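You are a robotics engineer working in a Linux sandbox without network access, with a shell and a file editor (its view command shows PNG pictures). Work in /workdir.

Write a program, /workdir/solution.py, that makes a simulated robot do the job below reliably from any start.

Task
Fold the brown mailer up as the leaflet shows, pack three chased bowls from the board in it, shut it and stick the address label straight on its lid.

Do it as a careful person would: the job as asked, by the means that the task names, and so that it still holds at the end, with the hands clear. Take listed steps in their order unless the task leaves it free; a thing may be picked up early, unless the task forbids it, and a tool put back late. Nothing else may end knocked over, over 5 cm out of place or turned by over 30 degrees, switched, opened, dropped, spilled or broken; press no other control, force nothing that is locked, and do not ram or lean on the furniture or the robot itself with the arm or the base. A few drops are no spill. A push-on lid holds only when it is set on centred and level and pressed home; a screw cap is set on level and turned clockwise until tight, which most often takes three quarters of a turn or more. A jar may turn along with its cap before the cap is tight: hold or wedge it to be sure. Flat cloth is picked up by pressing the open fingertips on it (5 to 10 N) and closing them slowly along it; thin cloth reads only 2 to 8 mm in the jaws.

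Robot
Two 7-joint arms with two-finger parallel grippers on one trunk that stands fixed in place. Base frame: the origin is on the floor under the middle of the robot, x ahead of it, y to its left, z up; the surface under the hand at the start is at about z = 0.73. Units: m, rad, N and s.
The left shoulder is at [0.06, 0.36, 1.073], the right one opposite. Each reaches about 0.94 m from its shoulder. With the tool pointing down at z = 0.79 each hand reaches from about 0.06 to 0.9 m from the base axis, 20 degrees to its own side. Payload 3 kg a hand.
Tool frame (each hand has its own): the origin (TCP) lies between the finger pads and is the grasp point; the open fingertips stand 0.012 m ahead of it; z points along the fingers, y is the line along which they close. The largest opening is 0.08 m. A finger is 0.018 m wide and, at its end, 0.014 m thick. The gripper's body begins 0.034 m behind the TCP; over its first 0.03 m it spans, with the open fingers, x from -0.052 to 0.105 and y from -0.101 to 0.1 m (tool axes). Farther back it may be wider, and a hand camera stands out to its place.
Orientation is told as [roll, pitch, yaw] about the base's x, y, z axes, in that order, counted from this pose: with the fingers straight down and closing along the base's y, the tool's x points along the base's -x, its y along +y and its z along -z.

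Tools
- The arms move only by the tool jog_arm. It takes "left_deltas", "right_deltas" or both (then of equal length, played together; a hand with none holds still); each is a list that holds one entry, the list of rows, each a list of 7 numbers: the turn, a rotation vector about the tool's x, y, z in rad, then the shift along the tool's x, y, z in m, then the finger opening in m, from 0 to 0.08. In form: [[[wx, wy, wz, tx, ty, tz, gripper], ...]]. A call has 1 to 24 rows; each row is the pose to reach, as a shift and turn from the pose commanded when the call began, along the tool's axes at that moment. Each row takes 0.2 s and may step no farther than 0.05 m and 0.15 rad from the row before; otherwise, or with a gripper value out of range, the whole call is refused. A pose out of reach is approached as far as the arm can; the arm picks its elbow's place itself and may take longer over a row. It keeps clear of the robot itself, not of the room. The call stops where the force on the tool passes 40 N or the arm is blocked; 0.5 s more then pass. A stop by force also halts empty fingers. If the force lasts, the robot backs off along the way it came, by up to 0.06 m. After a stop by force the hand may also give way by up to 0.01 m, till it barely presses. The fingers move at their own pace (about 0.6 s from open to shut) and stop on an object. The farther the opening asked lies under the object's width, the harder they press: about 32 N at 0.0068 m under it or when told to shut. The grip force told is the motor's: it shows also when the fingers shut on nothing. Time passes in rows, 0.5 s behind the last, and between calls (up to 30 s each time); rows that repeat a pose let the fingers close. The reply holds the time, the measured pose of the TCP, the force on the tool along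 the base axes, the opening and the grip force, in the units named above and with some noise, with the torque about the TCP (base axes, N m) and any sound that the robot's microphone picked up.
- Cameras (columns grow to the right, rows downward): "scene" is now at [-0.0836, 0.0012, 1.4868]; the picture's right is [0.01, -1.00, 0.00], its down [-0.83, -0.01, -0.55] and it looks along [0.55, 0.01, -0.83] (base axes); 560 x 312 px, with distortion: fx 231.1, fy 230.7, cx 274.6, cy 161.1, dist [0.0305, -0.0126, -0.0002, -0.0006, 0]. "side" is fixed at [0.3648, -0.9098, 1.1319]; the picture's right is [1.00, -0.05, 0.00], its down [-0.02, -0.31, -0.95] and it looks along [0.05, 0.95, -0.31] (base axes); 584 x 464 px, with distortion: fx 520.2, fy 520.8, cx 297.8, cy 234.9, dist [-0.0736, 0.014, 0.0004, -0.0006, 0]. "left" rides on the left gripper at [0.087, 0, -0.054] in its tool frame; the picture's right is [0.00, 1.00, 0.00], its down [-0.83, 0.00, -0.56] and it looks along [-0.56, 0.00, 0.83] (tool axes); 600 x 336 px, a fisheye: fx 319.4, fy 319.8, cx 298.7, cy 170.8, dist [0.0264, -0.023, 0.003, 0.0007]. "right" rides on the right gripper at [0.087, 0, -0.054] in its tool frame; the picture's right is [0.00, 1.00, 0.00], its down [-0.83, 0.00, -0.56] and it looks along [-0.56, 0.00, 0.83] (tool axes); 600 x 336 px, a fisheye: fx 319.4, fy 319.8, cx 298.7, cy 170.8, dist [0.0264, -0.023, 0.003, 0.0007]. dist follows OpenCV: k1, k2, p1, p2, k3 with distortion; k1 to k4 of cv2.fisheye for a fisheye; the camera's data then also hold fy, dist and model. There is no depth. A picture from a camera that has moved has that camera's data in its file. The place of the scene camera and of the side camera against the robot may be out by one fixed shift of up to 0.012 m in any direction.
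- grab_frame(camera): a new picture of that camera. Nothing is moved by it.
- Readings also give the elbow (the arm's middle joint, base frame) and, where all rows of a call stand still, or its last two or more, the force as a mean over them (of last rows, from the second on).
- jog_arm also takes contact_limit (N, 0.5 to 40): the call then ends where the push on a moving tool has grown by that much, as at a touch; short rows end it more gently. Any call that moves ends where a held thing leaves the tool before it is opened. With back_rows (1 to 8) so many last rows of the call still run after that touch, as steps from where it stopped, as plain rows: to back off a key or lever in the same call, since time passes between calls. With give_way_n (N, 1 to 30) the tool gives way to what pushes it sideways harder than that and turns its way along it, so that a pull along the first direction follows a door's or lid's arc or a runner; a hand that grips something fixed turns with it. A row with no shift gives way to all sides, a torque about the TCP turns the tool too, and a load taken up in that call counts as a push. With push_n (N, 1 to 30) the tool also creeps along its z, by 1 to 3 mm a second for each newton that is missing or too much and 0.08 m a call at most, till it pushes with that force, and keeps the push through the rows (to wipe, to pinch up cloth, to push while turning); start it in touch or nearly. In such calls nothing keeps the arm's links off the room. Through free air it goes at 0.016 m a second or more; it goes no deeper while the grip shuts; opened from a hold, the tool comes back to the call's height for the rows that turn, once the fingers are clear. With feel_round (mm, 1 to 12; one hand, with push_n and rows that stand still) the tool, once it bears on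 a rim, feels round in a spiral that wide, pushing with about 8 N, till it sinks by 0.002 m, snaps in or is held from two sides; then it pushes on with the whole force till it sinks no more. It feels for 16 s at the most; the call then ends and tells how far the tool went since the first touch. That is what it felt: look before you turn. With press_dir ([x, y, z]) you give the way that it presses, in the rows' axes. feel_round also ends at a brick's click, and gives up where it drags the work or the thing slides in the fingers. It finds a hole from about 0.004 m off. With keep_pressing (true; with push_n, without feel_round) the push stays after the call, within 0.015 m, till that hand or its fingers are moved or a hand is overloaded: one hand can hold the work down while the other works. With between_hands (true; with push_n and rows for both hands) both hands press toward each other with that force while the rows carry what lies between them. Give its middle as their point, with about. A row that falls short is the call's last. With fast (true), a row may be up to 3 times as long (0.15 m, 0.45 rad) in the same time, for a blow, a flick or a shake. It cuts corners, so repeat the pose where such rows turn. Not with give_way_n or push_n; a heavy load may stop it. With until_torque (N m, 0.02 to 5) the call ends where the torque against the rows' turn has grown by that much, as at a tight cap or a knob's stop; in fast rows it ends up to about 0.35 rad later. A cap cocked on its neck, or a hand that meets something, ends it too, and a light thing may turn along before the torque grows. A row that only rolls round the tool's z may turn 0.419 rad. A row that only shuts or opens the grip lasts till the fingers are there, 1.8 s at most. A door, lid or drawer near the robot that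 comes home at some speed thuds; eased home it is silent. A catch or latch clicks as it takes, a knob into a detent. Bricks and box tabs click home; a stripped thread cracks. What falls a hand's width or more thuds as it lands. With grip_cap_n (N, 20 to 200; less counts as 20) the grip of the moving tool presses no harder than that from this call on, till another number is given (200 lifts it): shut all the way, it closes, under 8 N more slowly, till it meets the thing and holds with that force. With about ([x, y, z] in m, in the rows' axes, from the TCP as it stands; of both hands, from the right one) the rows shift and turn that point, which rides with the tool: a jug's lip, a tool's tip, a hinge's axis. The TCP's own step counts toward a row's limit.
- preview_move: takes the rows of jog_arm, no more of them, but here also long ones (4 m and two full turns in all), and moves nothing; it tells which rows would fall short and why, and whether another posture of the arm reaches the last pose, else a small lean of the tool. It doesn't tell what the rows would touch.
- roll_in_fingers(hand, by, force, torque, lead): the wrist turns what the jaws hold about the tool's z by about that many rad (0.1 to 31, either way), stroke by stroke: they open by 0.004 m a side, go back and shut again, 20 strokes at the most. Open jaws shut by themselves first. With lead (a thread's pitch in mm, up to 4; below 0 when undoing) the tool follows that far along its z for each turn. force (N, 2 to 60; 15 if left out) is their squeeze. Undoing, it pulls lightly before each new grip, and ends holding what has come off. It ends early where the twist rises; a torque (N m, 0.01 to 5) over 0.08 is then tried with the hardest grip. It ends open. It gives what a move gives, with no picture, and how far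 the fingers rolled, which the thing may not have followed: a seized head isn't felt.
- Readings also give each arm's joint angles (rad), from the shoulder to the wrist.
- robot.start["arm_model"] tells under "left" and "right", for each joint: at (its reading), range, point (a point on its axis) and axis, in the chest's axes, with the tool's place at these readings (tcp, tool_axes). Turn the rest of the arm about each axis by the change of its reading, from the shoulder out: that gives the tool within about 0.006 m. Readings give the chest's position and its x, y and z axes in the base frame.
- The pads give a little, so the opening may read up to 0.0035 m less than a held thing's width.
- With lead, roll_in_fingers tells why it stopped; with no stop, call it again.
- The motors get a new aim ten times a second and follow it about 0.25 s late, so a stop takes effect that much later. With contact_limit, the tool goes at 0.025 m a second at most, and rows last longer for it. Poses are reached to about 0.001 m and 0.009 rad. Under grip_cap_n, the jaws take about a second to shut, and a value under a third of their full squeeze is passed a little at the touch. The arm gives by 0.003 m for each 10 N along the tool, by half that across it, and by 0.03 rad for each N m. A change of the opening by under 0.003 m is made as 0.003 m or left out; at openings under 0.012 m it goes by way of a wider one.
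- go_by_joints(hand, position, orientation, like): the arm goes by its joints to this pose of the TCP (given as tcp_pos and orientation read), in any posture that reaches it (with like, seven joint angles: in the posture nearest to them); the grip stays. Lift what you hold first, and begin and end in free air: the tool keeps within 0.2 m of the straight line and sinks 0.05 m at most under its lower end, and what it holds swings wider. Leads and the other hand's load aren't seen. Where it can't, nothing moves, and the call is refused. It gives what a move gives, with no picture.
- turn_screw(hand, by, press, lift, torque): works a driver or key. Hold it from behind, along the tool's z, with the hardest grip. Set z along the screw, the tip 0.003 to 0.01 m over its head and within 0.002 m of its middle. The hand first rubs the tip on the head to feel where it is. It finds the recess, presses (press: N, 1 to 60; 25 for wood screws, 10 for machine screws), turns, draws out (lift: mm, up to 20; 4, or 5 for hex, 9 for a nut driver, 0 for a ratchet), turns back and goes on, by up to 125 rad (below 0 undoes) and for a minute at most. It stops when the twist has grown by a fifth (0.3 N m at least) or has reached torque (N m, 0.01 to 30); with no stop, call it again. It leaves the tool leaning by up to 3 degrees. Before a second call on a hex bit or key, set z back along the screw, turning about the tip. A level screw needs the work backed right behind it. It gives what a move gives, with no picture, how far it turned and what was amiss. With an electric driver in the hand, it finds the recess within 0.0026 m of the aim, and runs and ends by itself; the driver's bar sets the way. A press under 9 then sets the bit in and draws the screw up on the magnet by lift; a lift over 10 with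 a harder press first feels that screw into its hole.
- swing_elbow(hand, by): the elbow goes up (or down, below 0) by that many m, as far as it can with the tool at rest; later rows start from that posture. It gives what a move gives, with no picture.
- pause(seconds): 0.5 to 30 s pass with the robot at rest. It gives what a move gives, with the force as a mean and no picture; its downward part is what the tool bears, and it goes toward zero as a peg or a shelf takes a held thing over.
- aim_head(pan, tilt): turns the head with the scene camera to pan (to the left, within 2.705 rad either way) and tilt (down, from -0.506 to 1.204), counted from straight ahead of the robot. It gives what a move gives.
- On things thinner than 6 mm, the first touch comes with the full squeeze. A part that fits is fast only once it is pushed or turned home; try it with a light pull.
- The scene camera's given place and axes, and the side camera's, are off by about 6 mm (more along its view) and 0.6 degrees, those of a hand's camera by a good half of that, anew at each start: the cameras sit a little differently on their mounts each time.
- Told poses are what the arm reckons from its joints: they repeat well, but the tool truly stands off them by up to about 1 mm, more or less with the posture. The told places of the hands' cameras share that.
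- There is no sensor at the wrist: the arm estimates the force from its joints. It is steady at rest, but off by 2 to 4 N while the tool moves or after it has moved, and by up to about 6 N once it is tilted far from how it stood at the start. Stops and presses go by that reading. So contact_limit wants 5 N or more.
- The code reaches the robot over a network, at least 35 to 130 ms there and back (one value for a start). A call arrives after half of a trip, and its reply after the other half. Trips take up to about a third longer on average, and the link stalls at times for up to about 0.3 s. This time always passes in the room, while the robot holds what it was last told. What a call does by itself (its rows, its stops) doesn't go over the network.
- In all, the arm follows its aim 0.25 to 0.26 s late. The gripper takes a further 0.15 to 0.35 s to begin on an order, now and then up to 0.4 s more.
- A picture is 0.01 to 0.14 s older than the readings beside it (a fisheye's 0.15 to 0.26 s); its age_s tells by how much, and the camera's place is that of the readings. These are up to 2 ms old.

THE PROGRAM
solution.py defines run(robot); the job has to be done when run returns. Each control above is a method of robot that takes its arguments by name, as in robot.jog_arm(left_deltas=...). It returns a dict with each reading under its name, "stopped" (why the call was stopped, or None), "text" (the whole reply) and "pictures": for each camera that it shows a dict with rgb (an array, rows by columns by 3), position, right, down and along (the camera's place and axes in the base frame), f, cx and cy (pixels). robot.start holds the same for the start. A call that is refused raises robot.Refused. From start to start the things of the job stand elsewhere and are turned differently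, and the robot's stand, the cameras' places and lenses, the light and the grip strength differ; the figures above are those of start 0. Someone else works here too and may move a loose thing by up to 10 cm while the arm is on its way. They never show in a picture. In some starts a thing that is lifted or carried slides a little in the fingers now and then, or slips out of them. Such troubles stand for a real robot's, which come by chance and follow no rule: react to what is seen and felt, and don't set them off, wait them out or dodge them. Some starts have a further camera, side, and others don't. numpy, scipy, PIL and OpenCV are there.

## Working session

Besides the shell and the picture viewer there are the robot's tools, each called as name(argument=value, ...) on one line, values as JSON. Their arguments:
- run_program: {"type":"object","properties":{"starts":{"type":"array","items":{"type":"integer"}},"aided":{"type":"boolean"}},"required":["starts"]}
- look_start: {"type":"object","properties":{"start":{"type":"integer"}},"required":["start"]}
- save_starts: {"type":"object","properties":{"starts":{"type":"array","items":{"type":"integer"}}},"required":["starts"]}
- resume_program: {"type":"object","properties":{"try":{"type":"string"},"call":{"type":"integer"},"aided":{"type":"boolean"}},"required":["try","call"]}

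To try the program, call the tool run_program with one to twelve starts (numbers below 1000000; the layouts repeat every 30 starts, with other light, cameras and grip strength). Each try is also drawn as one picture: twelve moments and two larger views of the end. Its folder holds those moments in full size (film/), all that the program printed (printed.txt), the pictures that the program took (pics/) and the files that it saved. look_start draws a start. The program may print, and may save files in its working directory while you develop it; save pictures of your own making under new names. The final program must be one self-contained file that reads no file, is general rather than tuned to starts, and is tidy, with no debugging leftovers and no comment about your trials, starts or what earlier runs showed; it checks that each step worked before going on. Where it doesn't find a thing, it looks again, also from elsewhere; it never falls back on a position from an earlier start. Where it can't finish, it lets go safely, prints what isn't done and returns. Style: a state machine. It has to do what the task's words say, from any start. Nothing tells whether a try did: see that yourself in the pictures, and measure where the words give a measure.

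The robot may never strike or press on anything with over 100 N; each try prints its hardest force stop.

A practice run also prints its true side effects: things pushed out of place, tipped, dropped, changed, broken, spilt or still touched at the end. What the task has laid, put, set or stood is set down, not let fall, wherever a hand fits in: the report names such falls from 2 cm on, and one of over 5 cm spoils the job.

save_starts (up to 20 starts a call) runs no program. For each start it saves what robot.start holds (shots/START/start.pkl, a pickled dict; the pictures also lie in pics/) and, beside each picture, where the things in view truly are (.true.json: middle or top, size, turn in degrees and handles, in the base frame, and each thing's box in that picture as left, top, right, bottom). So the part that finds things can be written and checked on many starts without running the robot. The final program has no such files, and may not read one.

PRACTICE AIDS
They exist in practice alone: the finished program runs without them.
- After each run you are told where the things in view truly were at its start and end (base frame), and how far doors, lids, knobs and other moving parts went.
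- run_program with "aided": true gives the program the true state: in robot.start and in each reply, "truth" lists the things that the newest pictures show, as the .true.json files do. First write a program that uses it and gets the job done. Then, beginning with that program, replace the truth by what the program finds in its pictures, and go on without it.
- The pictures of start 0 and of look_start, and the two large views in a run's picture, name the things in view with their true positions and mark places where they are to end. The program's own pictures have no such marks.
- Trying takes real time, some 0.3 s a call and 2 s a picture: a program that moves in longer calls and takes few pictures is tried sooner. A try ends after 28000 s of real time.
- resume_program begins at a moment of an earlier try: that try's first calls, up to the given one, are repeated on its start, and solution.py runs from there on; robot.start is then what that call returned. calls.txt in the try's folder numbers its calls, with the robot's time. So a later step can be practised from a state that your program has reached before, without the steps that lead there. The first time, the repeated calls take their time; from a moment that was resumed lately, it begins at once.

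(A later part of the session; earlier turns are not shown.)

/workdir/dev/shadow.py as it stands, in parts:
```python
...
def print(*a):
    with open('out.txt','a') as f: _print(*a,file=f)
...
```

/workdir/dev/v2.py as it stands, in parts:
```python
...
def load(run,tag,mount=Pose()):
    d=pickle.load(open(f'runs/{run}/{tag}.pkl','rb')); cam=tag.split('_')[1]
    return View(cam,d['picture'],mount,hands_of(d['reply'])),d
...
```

run_program(starts=[0,21,7,19,2,14], aided=true)

```text
start 0: the program ran to its end; ended at 145 s after 79 calls; force stops 10, the hardest at 76 N; side effects: none; picture: runs/071_start0/film.png
truly, at the start (base frame, m): brown mailer middle [0.393, 0.005, 0.731], turned -53.0 degrees; chased bowl middle [0.536, 0.386, 0.751], turned -75.0 degrees; brown mailer inside top [0.396, 0.008, 0.733], turned -53.0 degrees; chased bowl middle [0.444, 0.362, 0.751], turned -75.0 degrees; chased bowl middle [0.353, 0.338, 0.751], turned -75.0 degrees; address label middle [0.427, -0.37, 0.805], turned -116.0 degrees; board middle [0.444, 0.362, 0.735], turned -75.0 degrees; leaflet middle [0.825, 0.06, 0.863], turned -78.0 degrees; brown mailer right inner wall middle [0.507, -0.146, 0.731], turned to 0.0 degrees (shut 90.0, open 0.0); brown mailer right back ear middle [0.536, -0.045, 0.731], turned to 0.0 degrees (shut 90.0, open 0.0); brown mailer right wall top middle [0.489, -0.122, 0.731], turned to 0.0 degrees (shut 90.0, open 0.0); brown mailer right lid wing middle [0.597, 0.019, 0.731], turned to 0.0 degrees (shut 90.0, open 0.0); brown mailer left lid wing middle [0.463, 0.197, 0.731], turned to 0.0 degrees (shut 90.0, open 0.0); brown mailer right outer wall middle [0.471, -0.098, 0.731], turned to -0.0 degrees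 (shut 90.0, open 0.0); brown mailer left back ear middle [0.385, 0.157, 0.731], turned to 0.0 degrees (shut 90.0, open 0.0); brown mailer left inner wall middle [0.279, 0.157, 0.731], turned to 0.0 degrees (shut 90.0, open 0.0)
truly, at the end (base frame, m): brown mailer middle [0.311, 0.006, 0.731], turned -95.0 degrees; chased bowl middle [0.536, 0.386, 0.751], turned -75.0 degrees; brown mailer inside top [0.315, 0.006, 0.733], turned -95.0 degrees; chased bowl middle [0.444, 0.362, 0.751], turned -75.0 degrees; chased bowl middle [0.353, 0.338, 0.751], turned -75.0 degrees; address label middle [0.427, -0.37, 0.805], turned -116.0 degrees; brown mailer front wall middle [0.236, 0.013, 0.752], turned to 51.7 degrees (shut 90.0, open 0.0); brown mailer left front ear middle [0.249, 0.138, 0.751], turned to 0.0 degrees (shut 90.0, open 0.0); brown mailer right front ear middle [0.225, -0.112, 0.751], turned to 0.1 degrees (shut 90.0, open 0.0); brown mailer right outer wall middle [0.299, -0.123, 0.732], turned to 0.5 degrees (shut 90.0, open 0.0); brown mailer back wall middle [0.397, -0.002, 0.731], turned to -0.0 degrees (shut 90.0, open 0.0); brown mailer right back ear middle [0.383, -0.127, 0.732], turned to 0.1 degrees (shut 90.0, open 0.0); brown mailer right wall top middle [0.296, -0.153, 0.732], turned to 0.0 degrees (shut 90.0, open 0.0); brown mailer left outer wall middle [0.324, 0.136, 0.732], turned to 0.1 degrees (shut 90.0, open 0.0); brown mailer right inner wall middle [0.294, -0.182, 0.732], turned to -0.0 degrees (shut 90.0, open 0.0); brown mailer left wall top middle [0.326, 0.165, 0.732], turned to -0.0 degrees (shut 90.0, open 0.0)
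truly, parts that move: brown mailer right inner wall turns from 90 (shut) to 0 (open) degrees: 0 at the start, 0 to 0 on the way, -0 at the end; brown mailer right back ear turns from 90 (shut) to 0 (open) degrees: 0 at the start, 0 to 0.1 on the way, 0.1 at the end; brown mailer right wall top turns from 90 (shut) to 0 (open) degrees: 0 at the start, 0 to 0 on the way, 0 at the end; brown mailer right lid wing turns from 90 (shut) to 0 (open) degrees: 0 at the start, 0 to 0.1 on the way, 0.1 at the end; brown mailer left lid wing turns from 90 (shut) to 0 (open) degrees: 0 at the start, 0 to 0.1 on the way, 0.1 at the end; brown mailer right outer wall turns from 90 (shut) to 0 (open) degrees: -0 at the start, -0 to 0.5 on the way, 0.5 at the end; brown mailer left back ear turns from 90 (shut) to 0 (open) degrees: 0 at the start, 0 to 0.1 on the way, 0.1 at the end; brown mailer left inner wall turns from 90 (shut) to 0 (open) degrees: 0 at the start, 0 to 0 on the way, -0 at the end

start 21: the program ran to its end; ended at 416 s after 225 calls; force stops 3, the hardest at 60 N; side effects: parcel on the floor; picture: runs/071_start21/film.png
truly, at the start (base frame, m): brown mailer middle [0.616, 0.13, 0.731], turned -79.0 degrees; chased bowl middle [0.662, 0.46, 0.751], turned -77.0 degrees; brown mailer inside top [0.62, 0.131, 0.733], turned -79.0 degrees; chased bowl middle [0.755, 0.482, 0.751], turned -77.0 degrees; chased bowl middle [0.847, 0.503, 0.751], turned -77.0 degrees; address label middle [0.7, -0.219, 0.805], turned -83.0 degrees; brown mailer right outer wall middle [0.641, 0.003, 0.731], turned to -0.0 degrees (shut 90.0, open 0.0); brown mailer right wall top middle [0.647, -0.026, 0.731], turned to 0.0 degrees (shut 90.0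, open 0.0); brown mailer right inner wall middle [0.653, -0.055, 0.731], turned to 0.0 degrees (shut 90.0, open 0.0); brown mailer right back ear middle [0.723, 0.024, 0.731], turned to 0.0 degrees (shut 90.0, open 0.0); brown mailer left inner wall middle [0.579, 0.316, 0.731], turned to 0.0 degrees (shut 90.0, open 0.0); brown mailer right front ear middle [0.558, -0.009, 0.731], turned to -0.0 degrees (shut 90.0, open 0.0); brown mailer left wall top middle [0.585, 0.287, 0.731], turned to 0.0 degrees (shut 90.0, open 0.0); brown mailer left front ear middle [0.509, 0.237, 0.731], turned to -0.0 degrees (shut 90.0, open 0.0); brown mailer back wall middle [0.7, 0.147, 0.731], turned to -0.0 degrees (shut 90.0, open 0.0); brown mailer right lid wing middle [0.806, 0.055, 0.731], turned to 0.0 degrees (shut 90.0, open 0.0)
truly, at the end (base frame, m): brown mailer middle [0.375, 0.107, 0.051], turned -75.0 degrees; chased bowl middle [0.662, 0.46, 0.751], turned -77.0 degrees; chased bowl middle [0.755, 0.482, 0.751], turned -77.0 degrees; chased bowl middle [0.847, 0.503, 0.751], turned -77.0 degrees; address label middle [0.7, -0.219, 0.805], turned -83.0 degrees; label feeder middle [0.743, -0.214, 0.767], turned -83.0 degrees
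truly, parts that move: brown mailer right outer wall turns from 90 (shut) to 0 (open) degrees: -0 at the start, -0 to 0.9 on the way, 0.5 at the end; brown mailer right wall top turns from 90 (shut) to 0 (open) degrees: 0 at the start, 0 to 0 on the way, 0 at the end; brown mailer right inner wall turns from 90 (shut) to 0 (open) degrees: 0 at the start, 0 to 0 on the way, 0 at the end; brown mailer right back ear turns from 90 (shut) to 0 (open) degrees: 0 at the start, 0 to 0.8 on the way, 0.8 at the end; brown mailer left inner wall turns from 90 (shut) to 0 (open) degrees: 0 at the start, 0 to 0.2 on the way, 0.2 at the end; brown mailer right front ear turns from 90 (shut) to 0 (open) degrees: -0 at the start, -78.8 to -0 on the way, -44.6 at the end; brown mailer left wall top turns from 90 (shut) to 0 (open) degrees: 0 at the start, -0.2 to 0 on the way, -0.2 at the end; brown mailer left front ear turns from 90 (shut) to 0 (open) degrees: -0 at the start, -78.8 to -0 on the way, -44.6 at the end

start 7: the program ran to its end; ended at 111 s after 61 calls; force stops 12, the hardest at 77 N; side effects: none; picture: runs/071_start7/film.png
truly, at the start (base frame, m): brown mailer middle [0.562, 0.033, 0.731], turned -54.0 degrees; chased bowl middle [0.448, 0.391, 0.751], turned -89.0 degrees; brown mailer inside top [0.565, 0.035, 0.733], turned -54.0 degrees; chased bowl middle [0.543, 0.392, 0.751], turned -89.0 degrees; chased bowl middle [0.638, 0.394, 0.751], turned -89.0 degrees; address label middle [0.481, -0.311, 0.805], turned -82.0 degrees; brown mailer right inner wall middle [0.673, -0.12, 0.731], turned to 0.0 degrees (shut 90.0, open 0.0); brown mailer right wall top middle [0.656, -0.097, 0.731], turned to 0.0 degrees (shut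 90.0, open 0.0); brown mailer right front ear middle [0.567, -0.119, 0.731], turned to -0.0 degrees (shut 90.0, open 0.0); brown mailer right outer wall middle [0.638, -0.073, 0.731], turned to -0.0 degrees (shut 90.0, open 0.0); label feeder middle [0.524, -0.305, 0.767], turned -82.0 degrees; brown mailer right back ear middle [0.704, -0.02, 0.731], turned to 0.0 degrees (shut 90.0, open 0.0); brown mailer front wall middle [0.493, -0.017, 0.731], turned to 0.0 degrees (shut 90.0, open 0.0); board middle [0.543, 0.392, 0.735], turned -89.0 degrees; brown mailer back wall middle [0.631, 0.083, 0.731], turned to -0.0 degrees (shut 90.0, open 0.0); brown mailer right lid wing middle [0.766, 0.043, 0.731], turned to 0.0 degrees (shut 90.0, open 0.0)
truly, at the end (base frame, m): brown mailer middle [0.453, -0.002, 0.732], turned -81.0 degrees; chased bowl middle [0.448, 0.391, 0.751], turned -89.0 degrees; brown mailer inside top [0.457, -0.001, 0.733], turned -81.0 degrees; chased bowl middle [0.543, 0.392, 0.751], turned -89.0 degrees; chased bowl middle [0.638, 0.394, 0.751], turned -89.0 degrees; address label middle [0.481, -0.311, 0.805], turned -82.0 degrees; brown mailer left front ear middle [0.351, 0.11, 0.732], turned to 0.1 degrees (shut 90.0, open 0.0); brown mailer right front ear middle [0.388, -0.139, 0.732], turned to 0.2 degrees (shut 90.0, open 0.0); brown mailer left inner wall middle [0.425, 0.185, 0.732], turned to -0.0 degrees (shut 90.0, open 0.0); brown mailer left wall top middle [0.43, 0.156, 0.732], turned to 0.0 degrees (shut 90.0, open 0.0); brown mailer left outer wall middle [0.434, 0.127, 0.732], turned to 0.2 degrees (shut 90.0, open 0.0); brown mailer right outer wall middle [0.472, -0.13, 0.732], turned to 0.5 degrees (shut 90.0, open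 0.0); brown mailer right wall top middle [0.477, -0.16, 0.732], turned to -0.0 degrees (shut 90.0, open 0.0); brown mailer right inner wall middle [0.481, -0.189, 0.732], turned to -0.0 degrees (shut 90.0, open 0.0); brown mailer front wall middle [0.369, -0.015, 0.732], turned to 0.3 degrees (shut 90.0, open 0.0); brown mailer left back ear middle [0.518, 0.135, 0.732], turned to 0.1 degrees (shut 90.0, open 0.0)
truly, parts that move: brown mailer right inner wall turns from 90 (shut) to 0 (open) degrees: 0 at the start, 0 to 0 on the way, -0 at the end; brown mailer right wall top turns from 90 (shut) to 0 (open) degrees: 0 at the start, 0 to 0 on the way, -0 at the end; brown mailer right front ear turns from 90 (shut) to 0 (open) degrees: -0 at the start, -0 to 0.2 on the way, 0.2 at the end; brown mailer right outer wall turns from 90 (shut) to 0 (open) degrees: -0 at the start, -0 to 0.5 on the way, 0.5 at the end; brown mailer right back ear turns from 90 (shut) to 0 (open) degrees: 0 at the start, 0 to 0.3 on the way, 0.3 at the end; brown mailer front wall turns from 90 (shut) to 0 (open) degrees: 0 at the start, 0 to 0.3 on the way, 0.3 at the end; brown mailer back wall turns from 90 (shut) to 0 (open) degrees: -0 at the start, -0 to -0 on the way, -0 at the end; brown mailer right lid wing turns from 90 (shut) to 0 (open) degrees: 0 at the start, 0 to 0 on the way, 0 at the end

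start 19: the program ran to its end; ended at 414 s after 206 calls; force stops 3, the hardest at 40 N; side effects: none; picture: runs/071_start19/film.png
truly, at the start (base frame, m): brown mailer middle [0.546, 0.001, 0.731], turned -90.0 degrees; chased bowl middle [0.619, 0.35, 0.751], turned -71.0 degrees; brown mailer inside top [0.55, 0.001, 0.733], turned -90.0 degrees; chased bowl middle [0.529, 0.318, 0.751], turned -71.0 degrees; chased bowl middle [0.709, 0.381, 0.751], turned -71.0 degrees; address label middle [0.528, -0.323, 0.805], turned -92.0 degrees; brown mailer right front ear middle [0.462, -0.125, 0.731], turned to -0.0 degrees (shut 90.0, open 0.0); brown mailer front wall middle [0.461, 0.001, 0.731], turned to 0.0 degrees (shut 90.0, open 0.0); brown mailer right outer wall middle [0.546, -0.129, 0.731], turned to -0.0 degrees (shut 90.0, open 0.0); brown mailer right wall top middle [0.546, -0.159, 0.731], turned to 0.0 degrees (shut 90.0, open 0.0); brown mailer right inner wall middle [0.546, -0.188, 0.731], turned to 0.0 degrees (shut 90.0, open 0.0); brown mailer right back ear middle [0.631, -0.125, 0.731], turned to 0.0 degrees (shut 90.0, open 0.0); brown mailer back wall middle [0.632, 0.001, 0.731], turned to -0.0 degrees (shut 90.0, open 0.0); brown mailer left front ear middle [0.462, 0.127, 0.731], turned to -0.0 degrees (shut 90.0, open 0.0); brown mailer left outer wall middle [0.546, 0.131, 0.731], turned to -0.0 degrees (shut 90.0, open 0.0); board middle [0.619, 0.35, 0.735], turned -71.0 degrees
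truly, at the end (base frame, m): brown mailer middle [0.502, -0.005, 0.732], turned -90.0 degrees; chased bowl middle [0.619, 0.35, 0.751], turned -71.0 degrees; brown mailer inside top [0.506, -0.005, 0.733], turned -90.0 degrees; chased bowl middle [0.529, 0.318, 0.751], turned -71.0 degrees; chased bowl middle [0.709, 0.381, 0.751], turned -71.0 degrees; address label middle [0.528, -0.323, 0.805], turned -92.0 degrees; brown mailer right lid wing middle [0.584, -0.116, 0.841], turned to -1.2 degrees (shut 90.0, open 0.0); brown mailer tuck flap middle [0.599, -0.005, 0.918], turned to 0.5 degrees (shut 90.0, open 0.0); brown mailer lid middle [0.583, -0.005, 0.84], turned to 0.3 degrees (shut 90.0, open 0.0); brown mailer right front ear middle [0.428, -0.126, 0.757], turned to -37.3 degrees (shut 90.0, open 0.0); brown mailer front wall middle [0.444, -0.005, 0.758], turned to 92.3 degrees (shut 90.0, open 0.0); brown mailer left lid wing middle [0.583, 0.106, 0.841], turned to 0.1 degrees (shut 90.0, open 0.0); brown mailer left front ear middle [0.469, 0.099, 0.756], turned to 81.1 degrees (shut 90.0, open 0.0); brown mailer right outer wall middle [0.502, -0.135, 0.732], turned to 0.6 degrees (shut 90.0, open 0.0); brown mailer right back ear middle [0.57, -0.13, 0.755], turned to -9.1 degrees (shut 90.0, open 0.0); brown mailer right wall top middle [0.502, -0.165, 0.732], turned to -0.0 degrees (shut 90.0, open 0.0)
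truly, parts that move: brown mailer right front ear turns from 90 (shut) to 0 (open) degrees: -0 at the start, -69.1 to -0 on the way, -37.3 at the end; brown mailer front wall turns from 90 (shut) to 0 (open) degrees: 0 at the start, 0 to 159.6 on the way, 92.3 at the end; brown mailer right outer wall turns from 90 (shut) to 0 (open) degrees: -0 at the start, -0 to 0.6 on the way, 0.6 at the end; brown mailer right wall top turns from 90 (shut) to 0 (open) degrees: 0 at the start, 0 to 0 on the way, -0 at the end; brown mailer right inner wall turns from 90 (shut) to 0 (open) degrees: 0 at the start, 0 to 0 on the way, -0 at the end; brown mailer right back ear turns from 90 (shut) to 0 (open) degrees: 0 at the start, -30.1 to 0.2 on the way, -9.1 at the end; brown mailer back wall turns from 90 (shut) to 0 (open) degrees: -0 at the start, -0 to 148.8 on the way, 78.1 at the end; brown mailer left front ear turns from 90 (shut) to 0 (open) degrees: -0 at the start, -69.1 to 137.2 on the way, 81.1 at the end

start 2: the program ran to its end; ended at 128 s after 76 calls; force stops 8, the hardest at 91 N; side effects: none; picture: runs/071_start2/film.png
truly, at the start (base frame, m): brown mailer middle [0.479, 0.116, 0.731], turned -129.0 degrees; chased bowl middle [0.565, 0.424, 0.751], turned -100.0 degrees; brown mailer inside top [0.482, 0.114, 0.733], turned -129.0 degrees; chased bowl middle [0.659, 0.408, 0.751], turned -100.0 degrees; chased bowl middle [0.472, 0.44, 0.751], turned -100.0 degrees; address label middle [0.434, -0.315, 0.805], turned -58.0 degrees; brown mailer right back ear middle [0.466, -0.035, 0.731], turned to 0.0 degrees (shut 90.0, open 0.0); brown mailer right lid wing middle [0.543, -0.077, 0.731], turned to 0.0 degrees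 (shut 90.0, open 0.0); brown mailer left front ear middle [0.491, 0.267, 0.731], turned to -0.0 degrees (shut 90.0, open 0.0); brown mailer right outer wall middle [0.398, 0.015, 0.731], turned to -0.0 degrees (shut 90.0, open 0.0); brown mailer right wall top middle [0.379, -0.009, 0.731], turned to 0.0 degrees (shut 90.0, open 0.0); brown mailer right inner wall middle [0.361, -0.032, 0.731], turned to 0.0 degrees (shut 90.0, open 0.0); brown mailer back wall middle [0.546, 0.063, 0.731], turned to -0.0 degrees (shut 90.0, open 0.0); brown mailer lid middle [0.611, 0.011, 0.731], turned to -0.0 degrees (shut 90.0, open 0.0); label feeder middle [0.47, -0.292, 0.767], turned -58.0 degrees; board middle [0.565, 0.424, 0.735], turned -100.0 degrees
truly, at the end (base frame, m): brown mailer middle [0.404, 0.016, 0.732], turned -95.0 degrees; chased bowl middle [0.565, 0.424, 0.751], turned -100.0 degrees; brown mailer inside top [0.408, 0.016, 0.733], turned -95.0 degrees; chased bowl middle [0.659, 0.408, 0.751], turned -100.0 degrees; chased bowl middle [0.472, 0.44, 0.751], turned -100.0 degrees; address label middle [0.434, -0.315, 0.805], turned -58.0 degrees; brown mailer front wall middle [0.334, 0.022, 0.756], turned to 66.3 degrees (shut 90.0, open 0.0); brown mailer left front ear middle [0.346, 0.148, 0.755], turned to 0.1 degrees (shut 90.0, open 0.0); brown mailer right front ear middle [0.324, -0.103, 0.755], turned to 0.0 degrees (shut 90.0, open 0.0); brown mailer back wall middle [0.489, 0.009, 0.732], turned to 0.0 degrees (shut 90.0, open 0.0); brown mailer right outer wall middle [0.392, -0.113, 0.732], turned to 0.1 degrees (shut 90.0, open 0.0); brown mailer right back ear middle [0.476, -0.117, 0.732], turned to 0.2 degrees (shut 90.0, open 0.0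); brown mailer right wall top middle [0.39, -0.143, 0.732], turned to -0.0 degrees (shut 90.0, open 0.0); brown mailer left outer wall middle [0.415, 0.146, 0.732], turned to 0.2 degrees (shut 90.0, open 0.0); brown mailer right inner wall middle [0.387, -0.172, 0.732], turned to -0.0 degrees (shut 90.0, open 0.0); brown mailer lid middle [0.572, 0.001, 0.732], turned to -0.0 degrees (shut 90.0, open 0.0)
truly, parts that move: brown mailer right back ear turns from 90 (shut) to 0 (open) degrees: 0 at the start, 0 to 0.2 on the way, 0.2 at the end; brown mailer right lid wing turns from 90 (shut) to 0 (open) degrees: 0 at the start, 0 to 0 on the way, 0 at the end; brown mailer left front ear turns from 90 (shut) to 0 (open) degrees: -0 at the start, -0 to 0.1 on the way, 0.1 at the end; brown mailer right outer wall turns from 90 (shut) to 0 (open) degrees: -0 at the start, -0 to 0.1 on the way, 0.1 at the end; brown mailer right wall top turns from 90 (shut) to 0 (open) degrees: 0 at the start, 0 to 0 on the way, -0 at the end; brown mailer right inner wall turns from 90 (shut) to 0 (open) degrees: 0 at the start, 0 to 0 on the way, -0 at the end; brown mailer back wall turns from 90 (shut) to 0 (open) degrees: -0 at the start, -0 to 0.1 on the way, 0 at the end; brown mailer lid turns from 90 (shut) to 0 (open) degrees: -0 at the start, -0 to -0 on the way, -0 at the end

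start 14: the program ran to its end; ended at 216 s after 113 calls; force stops 4, the hardest at 104 N; side effects: none; picture: runs/071_start14/film.png
truly, at the start (base frame, m): brown mailer middle [0.484, 0.115, 0.731], turned -95.0 degrees; chased bowl middle [0.509, 0.415, 0.751], turned -83.0 degrees; brown mailer inside top [0.488, 0.115, 0.733], turned -95.0 degrees; chased bowl middle [0.603, 0.427, 0.751], turned -83.0 degrees; chased bowl middle [0.415, 0.404, 0.751], turned -83.0 degrees; address label middle [0.33, -0.315, 0.805], turned -116.0 degrees; board middle [0.509, 0.415, 0.735], turned -83.0 degrees; brown mailer right lid wing middle [0.644, -0.011, 0.731], turned to 0.0 degrees (shut 90.0, open 0.0); brown mailer right back ear middle [0.556, -0.018, 0.731], turned to 0.0 degrees (shut 90.0, open 0.0); brown mailer left inner wall middle [0.501, 0.304, 0.731], turned to 0.0 degrees (shut 90.0, open 0.0); brown mailer lid middle [0.652, 0.1, 0.731], turned to -0.0 degrees (shut 90.0, open 0.0); brown mailer left wall top middle [0.498, 0.275, 0.731], turned to 0.0 degrees (shut 90.0, open 0.0); brown mailer tuck flap middle [0.732, 0.092, 0.731], turned to -0.0 degrees (shut 90.0, open 0.0); brown mailer back wall middle [0.569, 0.107, 0.731], turned to -0.0 degrees (shut 90.0, open 0.0); leaflet middle [0.864, 0.124, 0.863], turned -86.0 degrees; brown mailer right outer wall middle [0.471, -0.014, 0.731], turned to -0.0 degrees (shut 90.0, open 0.0)
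truly, at the end (base frame, m): brown mailer middle [0.469, 0.004, 0.731], turned -89.0 degrees; chased bowl middle [0.509, 0.415, 0.751], turned -83.0 degrees; brown mailer inside top [0.473, 0.004, 0.733], turned -89.0 degrees; chased bowl middle [0.603, 0.427, 0.751], turned -83.0 degrees; chased bowl middle [0.415, 0.404, 0.751], turned -83.0 degrees; address label middle [0.33, -0.315, 0.805], turned -116.0 degrees; brown mailer left front ear middle [0.383, 0.128, 0.732], turned to 0.0 degrees (shut 90.0, open 0.0); brown mailer right front ear middle [0.387, -0.124, 0.732], turned to 0.1 degrees (shut 90.0, open 0.0); brown mailer left wall top middle [0.466, 0.164, 0.732], turned to 0.0 degrees (shut 90.0, open 0.0); brown mailer left inner wall middle [0.466, 0.193, 0.732], turned to 0.0 degrees (shut 90.0, open 0.0); brown mailer left outer wall middle [0.467, 0.134, 0.732], turned to 0.0 degrees (shut 90.0, open 0.0); brown mailer right wall top middle [0.471, -0.156, 0.732], turned to -0.0 degrees (shut 90.0, open 0.0); brown mailer right outer wall middle [0.471, -0.126, 0.732], turned to 0.1 degrees (shut 90.0, open 0.0); brown mailer right inner wall middle [0.472, -0.185, 0.732], turned to -0.0 degrees (shut 90.0, open 0.0); label feeder middle [0.369, -0.334, 0.767], turned -116.0 degrees; brown mailer front wall middle [0.384, 0.002, 0.732], turned to 0.1 degrees (shut 90.0, open 0.0)
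truly, parts that move: brown mailer right lid wing turns from 90 (shut) to 0 (open) degrees: 0 at the start, 0 to 0 on the way, 0 at the end; brown mailer right back ear turns from 90 (shut) to 0 (open) degrees: 0 at the start, 0 to 0 on the way, 0 at the end; brown mailer left inner wall turns from 90 (shut) to 0 (open) degrees: 0 at the start, 0 to 0 on the way, 0 at the end; brown mailer lid turns from 90 (shut) to 0 (open) degrees: -0 at the start, -0 to -0 on the way, 0 at the end; brown mailer left wall top turns from 90 (shut) to 0 (open) degrees: 0 at the start, 0 to 0 on the way, 0 at the end; brown mailer tuck flap turns from 90 (shut) to 0 (open) degrees: -0 at the start, -0 to -0 on the way, -0 at the end; brown mailer back wall turns from 90 (shut) to 0 (open) degrees: -0 at the start, -0 to -0 on the way, -0 at the end; brown mailer right outer wall turns from 90 (shut) to 0 (open) degrees: -0 at the start, -0 to 0.2 on the way, 0.1 at the end
```

```bash
cd /workdir; for s in 0 7 2 14; do echo "== $s"; sed -e 's/the force on the tool passed its limit at 40 N.*t=/OVER t=/; s/(the readings are.*//' runs/071_start$s/out.txt | cut -c1-170; done
```

```text
== 0
find the things, attempt 1
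   stock M=[ -5.1 393.1] y37 edge 215 mailer e-0,0,0 board e-0,-4,0  label e1,0,-1 [-0.2 -0.   0.2] [ 2.3 -1.9  0.1]
   <9 t37> M=-5,393,37 d=0,0,-0 e=-0,0,0 q1.6
lift the front wall, attempt 1
   !! stopped in row 12 (left hand): the force on the tool passed its limit at 58 N 
   !! stopped in row 4 (right hand): OVER t=47 slide:13<bring_to_edge:9
   !! stopped in row 4 (right hand): the force on the tool passed its limit at 60 N 
   !! stopped in row 3 (left hand): the force on the tool passed its limit at 76 N 
Trouble: stopped in row 3 (left hand): the force on the tool passed its limit at 76 N 
Trouble: the mailer is not to be seen
lift the front wall, attempt 2
   <13 t80> M=-7,280,-5 d=-7,-27,-5 e=0,0,0 q1.6
   !! stopped in row 3 (right hand): the force on the tool passed its limit at 59 N 
   gap (13, 'fork', 'fork') t=87 slide:13<bring_to_edge:9
   !! stopped in row 5 (right hand): the force on the tool passed its limit at 51 N 
   gap (14, 'fork', 'fork') t=89 slide:13<bring_to_edge:9
   !! stopped in row 6 (left hand): OVER t=89 slide:13<bring_to_edge:9
   gap (12, 'fork', 'fork') t=91 slide:13<bring_to_edge:9
   !! stopped in row 6 (left hand): OVER t=91 slide:13<bring_to_edge:9
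Trouble: stopped in row 6 (left hand): the force on the tool passed its limit at 40 N 
   <15 t102> M=-6,305,-4 d=-2,25,1 e=1,0,-0 q1.6 F=2 LFE=-1(0) RFE=0(0)
lift the front wall, attempt 3
   !! stopped in row 5 (right hand): OVER t=125 lift_front:9
   !! stopped in row 6 (right hand): OVER t=129 lift_front:10
   !! left hand out of reach, approached as far as the arm can: row 15 (row 15: joint 6 at its end (1 is at the shoulder); short by 0.00 t=134 lift_front:10
Trouble: out of reach, approached as far as the arm can: row 15 (row 15: joint 6 at its end (1 is at the shoulder); short by 0.008 m and 0.017 rad)
   gap (0, 'fork', 'fork') t=145 rest:2<look:3
Trouble: it found no way there; nothing moved
Not done: lift the front wall; crease the front wall; start the back crease; lift the back wall; crease the back wall; fold the left ears in; raise the left side; roll th
== 7
find the things, attempt 1
   stock M=[-33.  562.5] y36 edge 364 mailer e0,0,-0 board e-1,2,-0  label e1,2,-0 [ 2.7  2.3 -1.8] [ 0.   1.2 -9.4]
   <9 t36> M=-33,563,36 d=0,0,0 e=1,1,-0 q1.5
lift the front wall, attempt 1
   !! stopped in row 16 (left hand): OVER t=45 slide:13<bring_to_edge:9
   !! stopped in row 5 (right hand): the force on the tool passed its limit at 53 N 
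   !! stopped in row 3 (left hand): OVER t=48 slide:13<bring_to_edge:9
   !! stopped in row 3 (right hand): the force on the tool passed its limit at 46 N 
Trouble: stopped in row 3 (right hand): the force on the tool passed its limit at 46 N 
   <11 t61> M=2,456,11 d=-34,-107,-25 e=0,1,-0 q1.4 F=0 LFE=0(0) RFE=-1(0)
lift the front wall, attempt 2
   !! stopped in row 4 (left hand): the force on the tool passed its limit at 44 N 
   !! stopped in row 4 (right hand): the force on the tool passed its limit at 49 N 
   !! stopped in row 4 (left hand): the force on the tool passed its limit at 49 N 
   !! stopped in row 4 (left hand): the force on the tool passed its limit at 43 N 
Trouble: stopped in row 4 (left hand): the force on the tool passed its limit at 43 N 
   <13 t86> M=2,454,9 d=-1,-2,-1 e=-0,2,0 q1.4 F=0(0) LFE=1(0) RFE=0(0)
lift the front wall, attempt 3
   gap (14, 'fork', 'fork') t=91 slide:11<bring_to_edge:9
   gap (13, 'fork', 'fork') t=93 slide:12<bring_to_edge:9
   gap (14, 'fork', 'fork') t=94 slide:13<bring_to_edge:9
   !! stopped in row 3 (right hand): OVER t=94 slide:13<bring_to_edge:9
   gap (14, 'fork', 'fork') t=95 slide:13<bring_to_edge:9
   !! stopped in row 3 (right hand): OVER t=95 slide:13<bring_to_edge:9
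   gap (14, 'fork', 'fork') t=97 slide:13<bring_to_edge:9
   !! stopped in row 6 (left hand): the force on the tool passed its limit at 77 N 
   gap (13, 'fork', 'fork') t=98 slide:13<bring_to_edge:9
   !! stopped in row 3 (left hand): the force on the tool passed its limit at 43 N 
Trouble: stopped in row 3 (left hand): the force on the tool passed its limit at 43 N 
   <15 t111> M=2,455,8 d=0,0,-1 e=0,2,-1 q1.4 F=0(0) LFE=1(0) RFE=0(0)
Not done: lift the front wall; crease the front wall; start the back crease; lift the back wall; crease the back wall; fold the left ears in; raise the left side; roll th
== 2
find the things, attempt 1
   stock M=[-116.9  479. ] y-38 edge 313 mailer e-1,-1,1 board e-1,-5,0  label e1,2,-0 [1.2 2.4 1.9] [ 1.4 -2.1  3. ]
   <9 t34> M=-117,479,-38 d=-0,0,-0 e=-1,-0,1 q1.5
lift the front wall, attempt 1
   <11 t51> M=-27,404,-10 d=-12,4,-10 e=-1,-1,0 q1.4
   gap (13, 'fork', 'fork') t=54 slide:11<bring_to_edge:9
   gap (13, 'fork', 'fork') t=56 slide:12<bring_to_edge:9
   !! stopped in row 5 (left hand): OVER t=56 slide:12<bring_to_edge:9
   gap (13, 'fork', 'fork') t=57 slide:12<bring_to_edge:9
   gap (12, 'fork', 'fork') t=59 slide:13<bring_to_edge:9
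   !! stopped in row 7 (right hand): OVER t=59 slide:13<bring_to_edge:9
   gap (13, 'fork', 'fork') t=60 slide:13<bring_to_edge:9
   !! stopped in row 3 (left hand): the force on the tool passed its limit at 79 N 
   gap (13, 'fork', 'fork') t=61 slide:13<bring_to_edge:9
   !! stopped in row 4 (right hand): OVER t=61 slide:13<bring_to_edge:9
   gap (13, 'fork', 'fork') t=63 slide:13<bring_to_edge:9
   !! stopped in row 5 (left hand): OVER t=63 slide:13<bring_to_edge:9
Trouble: stopped in row 5 (left hand): the force on the tool passed its limit at 40 N 
   <13 t75> M=-21,404,-6 d=6,1,3 e=-1,-1,1 q1.4 F=0(0) LFE=0(0) RFE=0(0)
lift the front wall, attempt 2
   gap (13, 'fork', 'fork') t=80 slide:11<bring_to_edge:9
   gap (12, 'fork', 'fork') t=82 slide:12<bring_to_edge:9
   gap (14, 'fork', 'fork') t=84 slide:13<bring_to_edge:9
   !! stopped in row 9 (right hand): the force on the tool passed its limit at 58 N 
   gap (14, 'fork', 'fork') t=86 slide:13<bring_to_edge:9
   !! stopped in row 7 (right hand): the force on the tool passed its limit at 91 N 
   gap (14, 'fork', 'fork') t=87 slide:13<bring_to_edge:9
   !! stopped in row 2 (left hand): OVER t=87 slide:13<bring_to_edge:9
   gap (14, 'fork', 'fork') t=88 slide:13<bring_to_edge:9
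   <15 t96> M=-16,399,-4 d=-2,-1,-4 e=-1,-0,0 q1.4
   !! left hand out of reach, approached as far as the arm can: row 5 (row 5: joint 6 at its end (1 is at the shoulder); short by 0.005  t=121 lift_front:12
Trouble: out of reach, approached as far as the arm can: row 5 (row 5: joint 6 at its end (1 is at the shoulder); short by 0.005 m and 0.017 rad)
Trouble: it found no way there; nothing moved
lift the front wall, attempt 3
Trouble: it found no way there; nothing moved
Trouble: it found no way there; nothing moved
Not done: lift the front wall; crease the front wall; start the back crease; lift the back wall; crease the back wall; fold the left ears in; raise the left side; roll th
== 14
find the things, attempt 1
   stock M=[-114.9  484. ] y-6 edge 372 mailer e0,-0,-1 board e1,0,-0 [ 1.5  2.7 -0.8] [ 1.4  0.5 -3.3]
Trouble: the board or the label is not to be seen
find the things, attempt 2
   stock M=[-115.   484.2] y-6 edge 373 mailer e0,0,-1 board e1,0,-0 [ 2.   2.5 -0.7] [ 1.1  0.8 -3.3]
Trouble: the board or the label is not to be seen
find the things, attempt 3
   stock M=[-115.4  484.1] y-5 edge 373 mailer e-0,0,-0 board e1,0,-0  label e-4,381,-44 [ 1.6  2.1 -0.8] [ 1.   0.9 -3.3]
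   <23 t100> M=-115,484,-5 d=-0,-0,-0 e=-0,-0,-0 q1.4
lift the front wall, attempt 1
   gap (13, 'fork', 'fork') t=107 slide:13<bring_to_edge:9
   !! stopped in row 5 (left hand): OVER t=107 slide:13<bring_to_edge:9
   <25 t120> M=-3,468,1 d=-3,8,1 e=0,-0,-0 q1.4
   !! stopped in row 6 (left hand): the force on the tool passed its limit at 60 N 
Trouble: stopped in row 6 (left hand): the force on the tool passed its limit at 60 N 
   <27 t151> M=-3,468,1 d=-0,0,0 e=-0,0,-0 q1.4 F=0(0) LFE=0(0) RFE=0(0)
lift the front wall, attempt 2
   !! stopped in row 6 (left hand): the force on the tool passed its limit at 79 N 
Trouble: stopped in row 6 (left hand): the force on the tool passed its limit at 79 N 
   gap (13, 'l7', 'fork') t=177 rest:2<look:3
   <29 t183> M=-3,469,1 d=-0,0,-0 e=-0,1,-0 q1.4 F=0(0) LFE=0(0) RFE=0(0)
lift the front wall, attempt 3
   !! stopped in row 6 (left hand): the force on the tool passed its limit at 104 N 
Trouble: stopped in row 6 (left hand): the force on the tool passed its limit at 104 N 
   <31 t216> M=-4,469,1 d=-0,0,0 e=0,0,-0 q1.4 F=0(0) LFE=0(0) RFE=0(0)
Not done: lift the front wall; crease the front wall; start the back crease; lift the back wall; crease the back wall; fold the left ears in; raise the left side; roll th
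```

```bash
cd /workdir; for s in 21 19; do echo "== $s"; sed -e 's/the force on the tool passed its limit at 40 N.*t=/OVER t=/; s/(the readings are.*//' runs/071_start$s/out.txt | cut -c1-170; done; cat dev/lg.py
```

```text
== 21
find the things, attempt 1
   stock M=[-129.1  616.3] y11 edge 494 mailer e1,0,-0  label e3,-3,-1 [-0.1  1.7 -1.1] [ 2.9 -2.4 -1.1]
   <9 t36> M=-128,616,11 d=1,0,-0 e=2,0,-0 q1.5
lift the front wall, attempt 1
   !! stopped in row 3 (left hand): OVER t=44 slide:14<bring_to_edge:9
   <11 t52> M=-56,589,4 d=-2,7,4 e=2,1,-0 q1.5
   <13 t88> M=-57,612,-4 d=-0,23,-8 e=2,0,0 q1.5 F=48(47) LFE=1(0) RFE=0(0)
crease the front wall, attempt 1
Trouble: the front wall is not in the fingers
   <15 t107> M=-53,638,-5 d=3,26,-1 e=2,-0,-1 q1.5 F=48(47) LFE=1(0) RFE=0(0)
crease the front wall, attempt 2
Trouble: the front wall is not in the fingers
   <17 t125> M=-51,663,-9 d=-0,25,-4 e=2,0,-0 q1.5 F=48(47) LFE=1(0) RFE=0(0)
crease the front wall, attempt 3
   !! stopped in row 11 (left hand): the force on the tool passed its limit at 60 N 
   !! stopped in row 7 (left hand): the force on the tool passed its limit at 41 N 
   <19 t176> M=-92,565,1 d=-11,-4,1 e=2,1,-1 q1.4 F=99(98) LFE=-45(-45) RFE=-44(-45)
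start the back crease, attempt 1
Trouble: the mailer is not to be seen
start the back crease, attempt 2
   <23 t264> M=-78,541,-1 d=-1,2,-1 e=2,1,-1 q1.5 F=91(91) B=28
lift the back wall, attempt 1
   <25 t300> M=-78,541,-1 d=0,-0,0 e=2,1,-1 q1.5 B=39
lift the back wall, attempt 2
   <27 t335> M=-78,541,-0 d=-0,0,0 e=2,1,-0 q1.5 B=43
crease the back wall, attempt 1
   !! right hand out of reach, approached as far as the arm can: row 20 (row 20: the arm would meet the other arm; short by 0.006 m and  t=352 push_back_over:9
Trouble: out of reach, approached as far as the arm can: row 20 (row 20: the arm would meet the other arm; short by 0.006 m and 0.0 rad)
   !! heard: thud t=358 withdraw:9
Trouble: the mailer is not to be seen
crease the back wall, attempt 2
   !! right hand out of reach, approached as far as the arm can: row 20 (row 20: the arm would meet the other arm; short by 0.009 m and  t=379 push_back_over:9
Trouble: out of reach, approached as far as the arm can: row 20 (row 20: the arm would meet the other arm; short by 0.009 m and 0.017 rad)
Trouble: the mailer is not to be seen
crease the back wall, attempt 3
   !! right hand out of reach, approached as far as the arm can: row 19 (row 19: the arm would meet the other arm; short by 0.009 m and  t=405 push_back_over:9
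Trouble: out of reach, approached as far as the arm can: row 19 (row 19: the arm would meet the other arm; short by 0.009 m and 0.017 rad)
Trouble: the mailer is not to be seen
Not done: crease the back wall; fold the left ears in; raise the left side; roll the left side in; fold the right ears in; raise the right side; roll the right side in; p
== 19
find the things, attempt 1
   stock M=[  0.1 546.1] y0 edge 413 mailer e1,0,0 board e0,-2,0  label e2,-0,0 [  1.3   0.  -13.4] [ 2.3 -0.3 -6.8]
   <9 t34> M=-0,546,0 d=-0,0,0 e=1,0,0 q1.5
lift the front wall, attempt 1
   gap (14, 'fork', 'fork') t=38 slide:11<bring_to_edge:9
   gap (14, 'fork', 'fork') t=40 slide:12<bring_to_edge:9
   gap (14, 'fork', 'fork') t=41 slide:13<bring_to_edge:9
   !! stopped in row 3 (left hand): OVER t=41 slide:13<bring_to_edge:9
   !! stopped in row 14 (left hand): OVER t=44 slide:13<bring_to_edge:9
   <11 t54> M=2,504,-2 d=2,3,-2 e=1,-0,0 q1.5
   <13 t89> M=2,513,-4 d=-1,9,-3 e=1,0,-0 q1.3 F=62(62) LFE=1(0) RFE=0(0)
crease the front wall, attempt 1
   gap (13, 'fork', 'fork') t=107 crease_front:9
   <15 t140> M=2,501,-2 d=2,1,-2 e=1,0,-0 q1.3 F=95(94) LFE=-2(-37) RFE=-2(-37)
start the back crease, attempt 1
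   !! stopped in row 8 (left hand): OVER t=174 crease_back:16
   <17 t186> M=-1,500,0 d=-1,0,0 e=0,0,0 q1.2 F=95(94) B=21 LFE=-2(-37) RFE=-2(-37)
lift the back wall, attempt 1
   <19 t225> M=-1,501,1 d=-1,0,1 e=1,1,0 q1.2 B=45 LFE=-2(-37) RFE=-2(-37)
crease the back wall, attempt 1
   <21 t267> M=-0,499,1 d=1,-2,-1 e=1,0,-0 q1.2 F=95 B=86 LFE=-2(-37) RFE=-2(-37)
fold the left ears in, attempt 1
   <22 t283> M=3,500,0 d=-1,-0,0 e=-1,-0,0 q1.1 LFE=-2(-37) RFE=-2(-37) RBE=0(-12)
   <23 t323> M=5,502,-0 d=1,2,-0 e=-0,0,-0 q1.2 F=94(93) B=78(78) LFE=83(137) LBE=74 RFE=-2(-37) RBE=0(-12)
raise the left side, attempt 1
   <24 t351> M=5,502,0 d=0,0,0 e=-0,-1,0 q1.3 F=94(92) B=78(78) LO=1 RFE=-2(-37) RBE=0(-10)
raise the left side, attempt 2
   <25 t378> M=5,502,0 d=1,-0,0 e=-1,0,0 q1.0 F=94(92) B=78(78) LO=0 RFE=-2(-37) RBE=0(-10)
raise the left side, attempt 3
   <26 t407> M=4,501,0 d=-1,-1,-0 e=-1,-1,0 q1.0 F=94(92) B=78(78) LO=0 RFE=-2(-37) RBE=0(-9)
Not done: raise the left side; roll the left side in; fold the right ears in; raise the right side; roll the right side in; pack the bowls; fold the tuck flap; fold the l
import sys,pickle,numpy as np
np.set_printoptions(precision=1,suppress=True,linewidth=220)
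f=open(f'/workdir/runs/{sys.argv[1]}/log.pkl','rb'); L=[]
while f.peek(1): L.append(pickle.load(f))
a,b=float(sys.argv[2]),float(sys.argv[3])
H=sys.argv[4] if len(sys.argv)>4 else 'lr'
T=lambda p:np.array([-p[1],p[0],p[2]])
for i,r in enumerate(L):
    if a<=r['time']<=b:
        o=[]
        for h,k in (('left',-1),('right',1)):
            if h[0] in H:
                p=T(np.array(r[h+'_tcp_pos'])*1000)-(0,0,730)
                o.append(f"{h[0]} {p} F{np.round(T(r[h+'_contact_force']))} w{1000*r[h+'_gripper_width']:.0f}"+(f" q{np.round(r[h+'_joint angles'],2).tolist()}" if 'q' in H else ''))
        print(f"{r['time']:.0f}",*o,r['where'])
```

```bash
cd /workdir; python3 dev/lg.py 071_start7 40 52; echo; python3 dev/lg.py 071_start7 66 76;  echo; python3 dev/lg.py 071_start2 38 46; python3 dev/lg.py 071_start2 55 64; python3 - <<'E'
import pickle
f=open('/workdir/runs/071_start7/log.pkl','rb'); L=[]
while f.peek(1): L.append(pickle.load(f))
for r in L:
    if 68<r['time']<72 and r['stopped']: print(r['text']); break
E
```

```text
41 l [-115.   551.4   16.1] F[ 1. -4. 13.] w0 r [ 32.3 598.3  15.5] F[-0. -5. 10.] w0 slide:12<bring_to_edge:9
45 l [-80.1 466.   16.2] F[ 1. -1.  2.] w10 r [ 71.1 429.6  15.9] F[-2.  0.  0.] w0 slide:13<bring_to_edge:9
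46 l [-76.  472.3  16.5] F[ 1. -1.  3.] w0 r [ 73.1 429.1  16.3] F[-1.  0.  0.] w9 slide:13<bring_to_edge:9
48 l [-73.6 476.5  16.1] F[-0. -1.  4.] w0 r [ 73.5 429.6  15.9] F[-1. -0. -1.] w0 slide:13<bring_to_edge:9
49 l [-72.9 476.9  16.4] F[-0. -1.  3.] w0 r [ 73.9 428.7  15.9] F[-1. -0. -1.] w0 slide:13<bring_to_edge:9

66 l [-78.3 463.8  25. ] F[ 1. -0.  1.] w0 r [ 76.2 479.1  25.4] F[-1. -1. -1.] w0 slide:11<bring_to_edge:9
68 l [-77.9 463.9  15.9] F[-0. -4. 12.] w0 r [ 76.1 478.   15.8] F[ 2. -4.  9.] w0 slide:12<bring_to_edge:9
69 l [-78.  465.7  16.1] F[ 0. -2.  6.] w0 r [ 75.9 476.2  15.9] F[-2. -0.  0.] w0 slide:13<bring_to_edge:9
70 l [-77.7 466.2  16.2] F[ 2. -1.  3.] w0 r [ 76.3 476.5  16.2] F[-1.  1. -0.] w0 slide:13<bring_to_edge:9
72 l [-78.  467.1  16. ] F[ 3. -1.  2.] w0 r [ 76.4 474.2  16.1] F[0. 0. 0.] w0 slide:13<bring_to_edge:9
73 l [-77.3 467.6  16.1] F[ 2. -0.  2.] w0 r [ 76.5 474.   15.9] F[1. 0. 1.] w0 slide:13<bring_to_edge:9

39 l [-180.8  516.9   15.7] F[-0. -3. 10.] w0 r [-34.5 466.7  16.1] F[ 1. -0.  9.] w0 slide:12<bring_to_edge:9
42 l [-80.  380.5  16. ] F[-6. -1. 13.] w0 r [ 64.3 437.5  16. ] F[-2. -1.  6.] w0 slide:13<bring_to_edge:9
44 l [-81.8 381.4  24.2] F[-0.  0. -1.] w0 r [ 64.  437.3  24.2] F[-1.  0.  3.] w0 slide:14<bring_to_edge:9
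45 l [-79.7 380.4  75.9] F[-1.  0. -3.] w0 r [ 64.7 437.4  75.2] F[ 1.  1. -1.] w0 slide:16<bring_to_edge:9
56 l [-100.8  425.4   16.2] F[-1.  0.  0.] w0 r [ 53.  412.9  16.2] F[ 1. -1.  0.] w0 slide:12<bring_to_edge:9
57 l [-100.7  425.4   15.9] F[-3. -2. 12.] w0 r [ 53.  412.9  16. ] F[ 2. -3. 11.] w0 slide:12<bring_to_edge:9
59 l [-97.4 419.4  16.2] F[-1.  1. -0.] w0 r [ 57.  415.9  16.1] F[1. 0. 1.] w10 slide:13<bring_to_edge:9
60 l [-97. 420.  16.] F[ 0.  2. -0.] w0 r [ 56.9 416.2  16. ] F[-0. -1. -1.] w0 slide:13<bring_to_edge:9
61 l [-96.5 418.3  16.1] F[0. 1. 0.] w0 r [ 57.4 416.1  16.2] F[-0. -0.  2.] w0 slide:13<bring_to_edge:9
63 l [-94.5 414.5  16.2] F[-1.  1. -0.] w0 r [ 60.  419.3  16.2] F[-1.  2.  1.] w0 slide:13<bring_to_edge:9
time: 69.3
left_tcp_pos: [0.4657, 0.078, 0.7461]
left_orientation: [0.003, -0.096, -1.513]
left_contact_force: [-2.2, -0.3, 5.9]
left_wrist_torque: [0.07, -0.23, 0.05]
left_gripper_width: 0.0
left_finger_force: 0.1
left_joint angles: [0.483, 0.531, 0.113, 2.395, 0.113, 0.161, -1.044]
left_elbow: [0.26, 0.244, 1.3042]
right_tcp_pos: [0.4762, -0.0759, 0.7459]
right_orientation: [-0.007, -0.106, 1.619]
right_contact_force: [-0.1, 1.7, 0.4]
right_wrist_torque: [-0.08, 0.03, -0.11]
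right_gripper_width: 0.0
right_finger_force: 0.1
right_joint angles: [0.517, 0.545, 0.087, 2.356, 0.234, 0.187, -1.258]
right_elbow: [0.2601, -0.238, 1.301]
left joints allow a turn about the tool's z of: [3.491, -0.349]
right joints allow a turn about the tool's z of: [0.524, -3.316]
chest position: [0.0001, -0.0001, 1.073]
chest axes: [[1.0, 0.0, 0.0001], [0.0, 1.0, -0.0001], [-0.0001, 0.0001, 1.0]]
head pan, tilt: [0.002, 0.899]
stops so far: 5, the hardest at 53 N
stopped in row 4 (left hand): the force on the tool passed its limit at 44 N (the readings are from after the stop); the commanded pose is now the measured one
```

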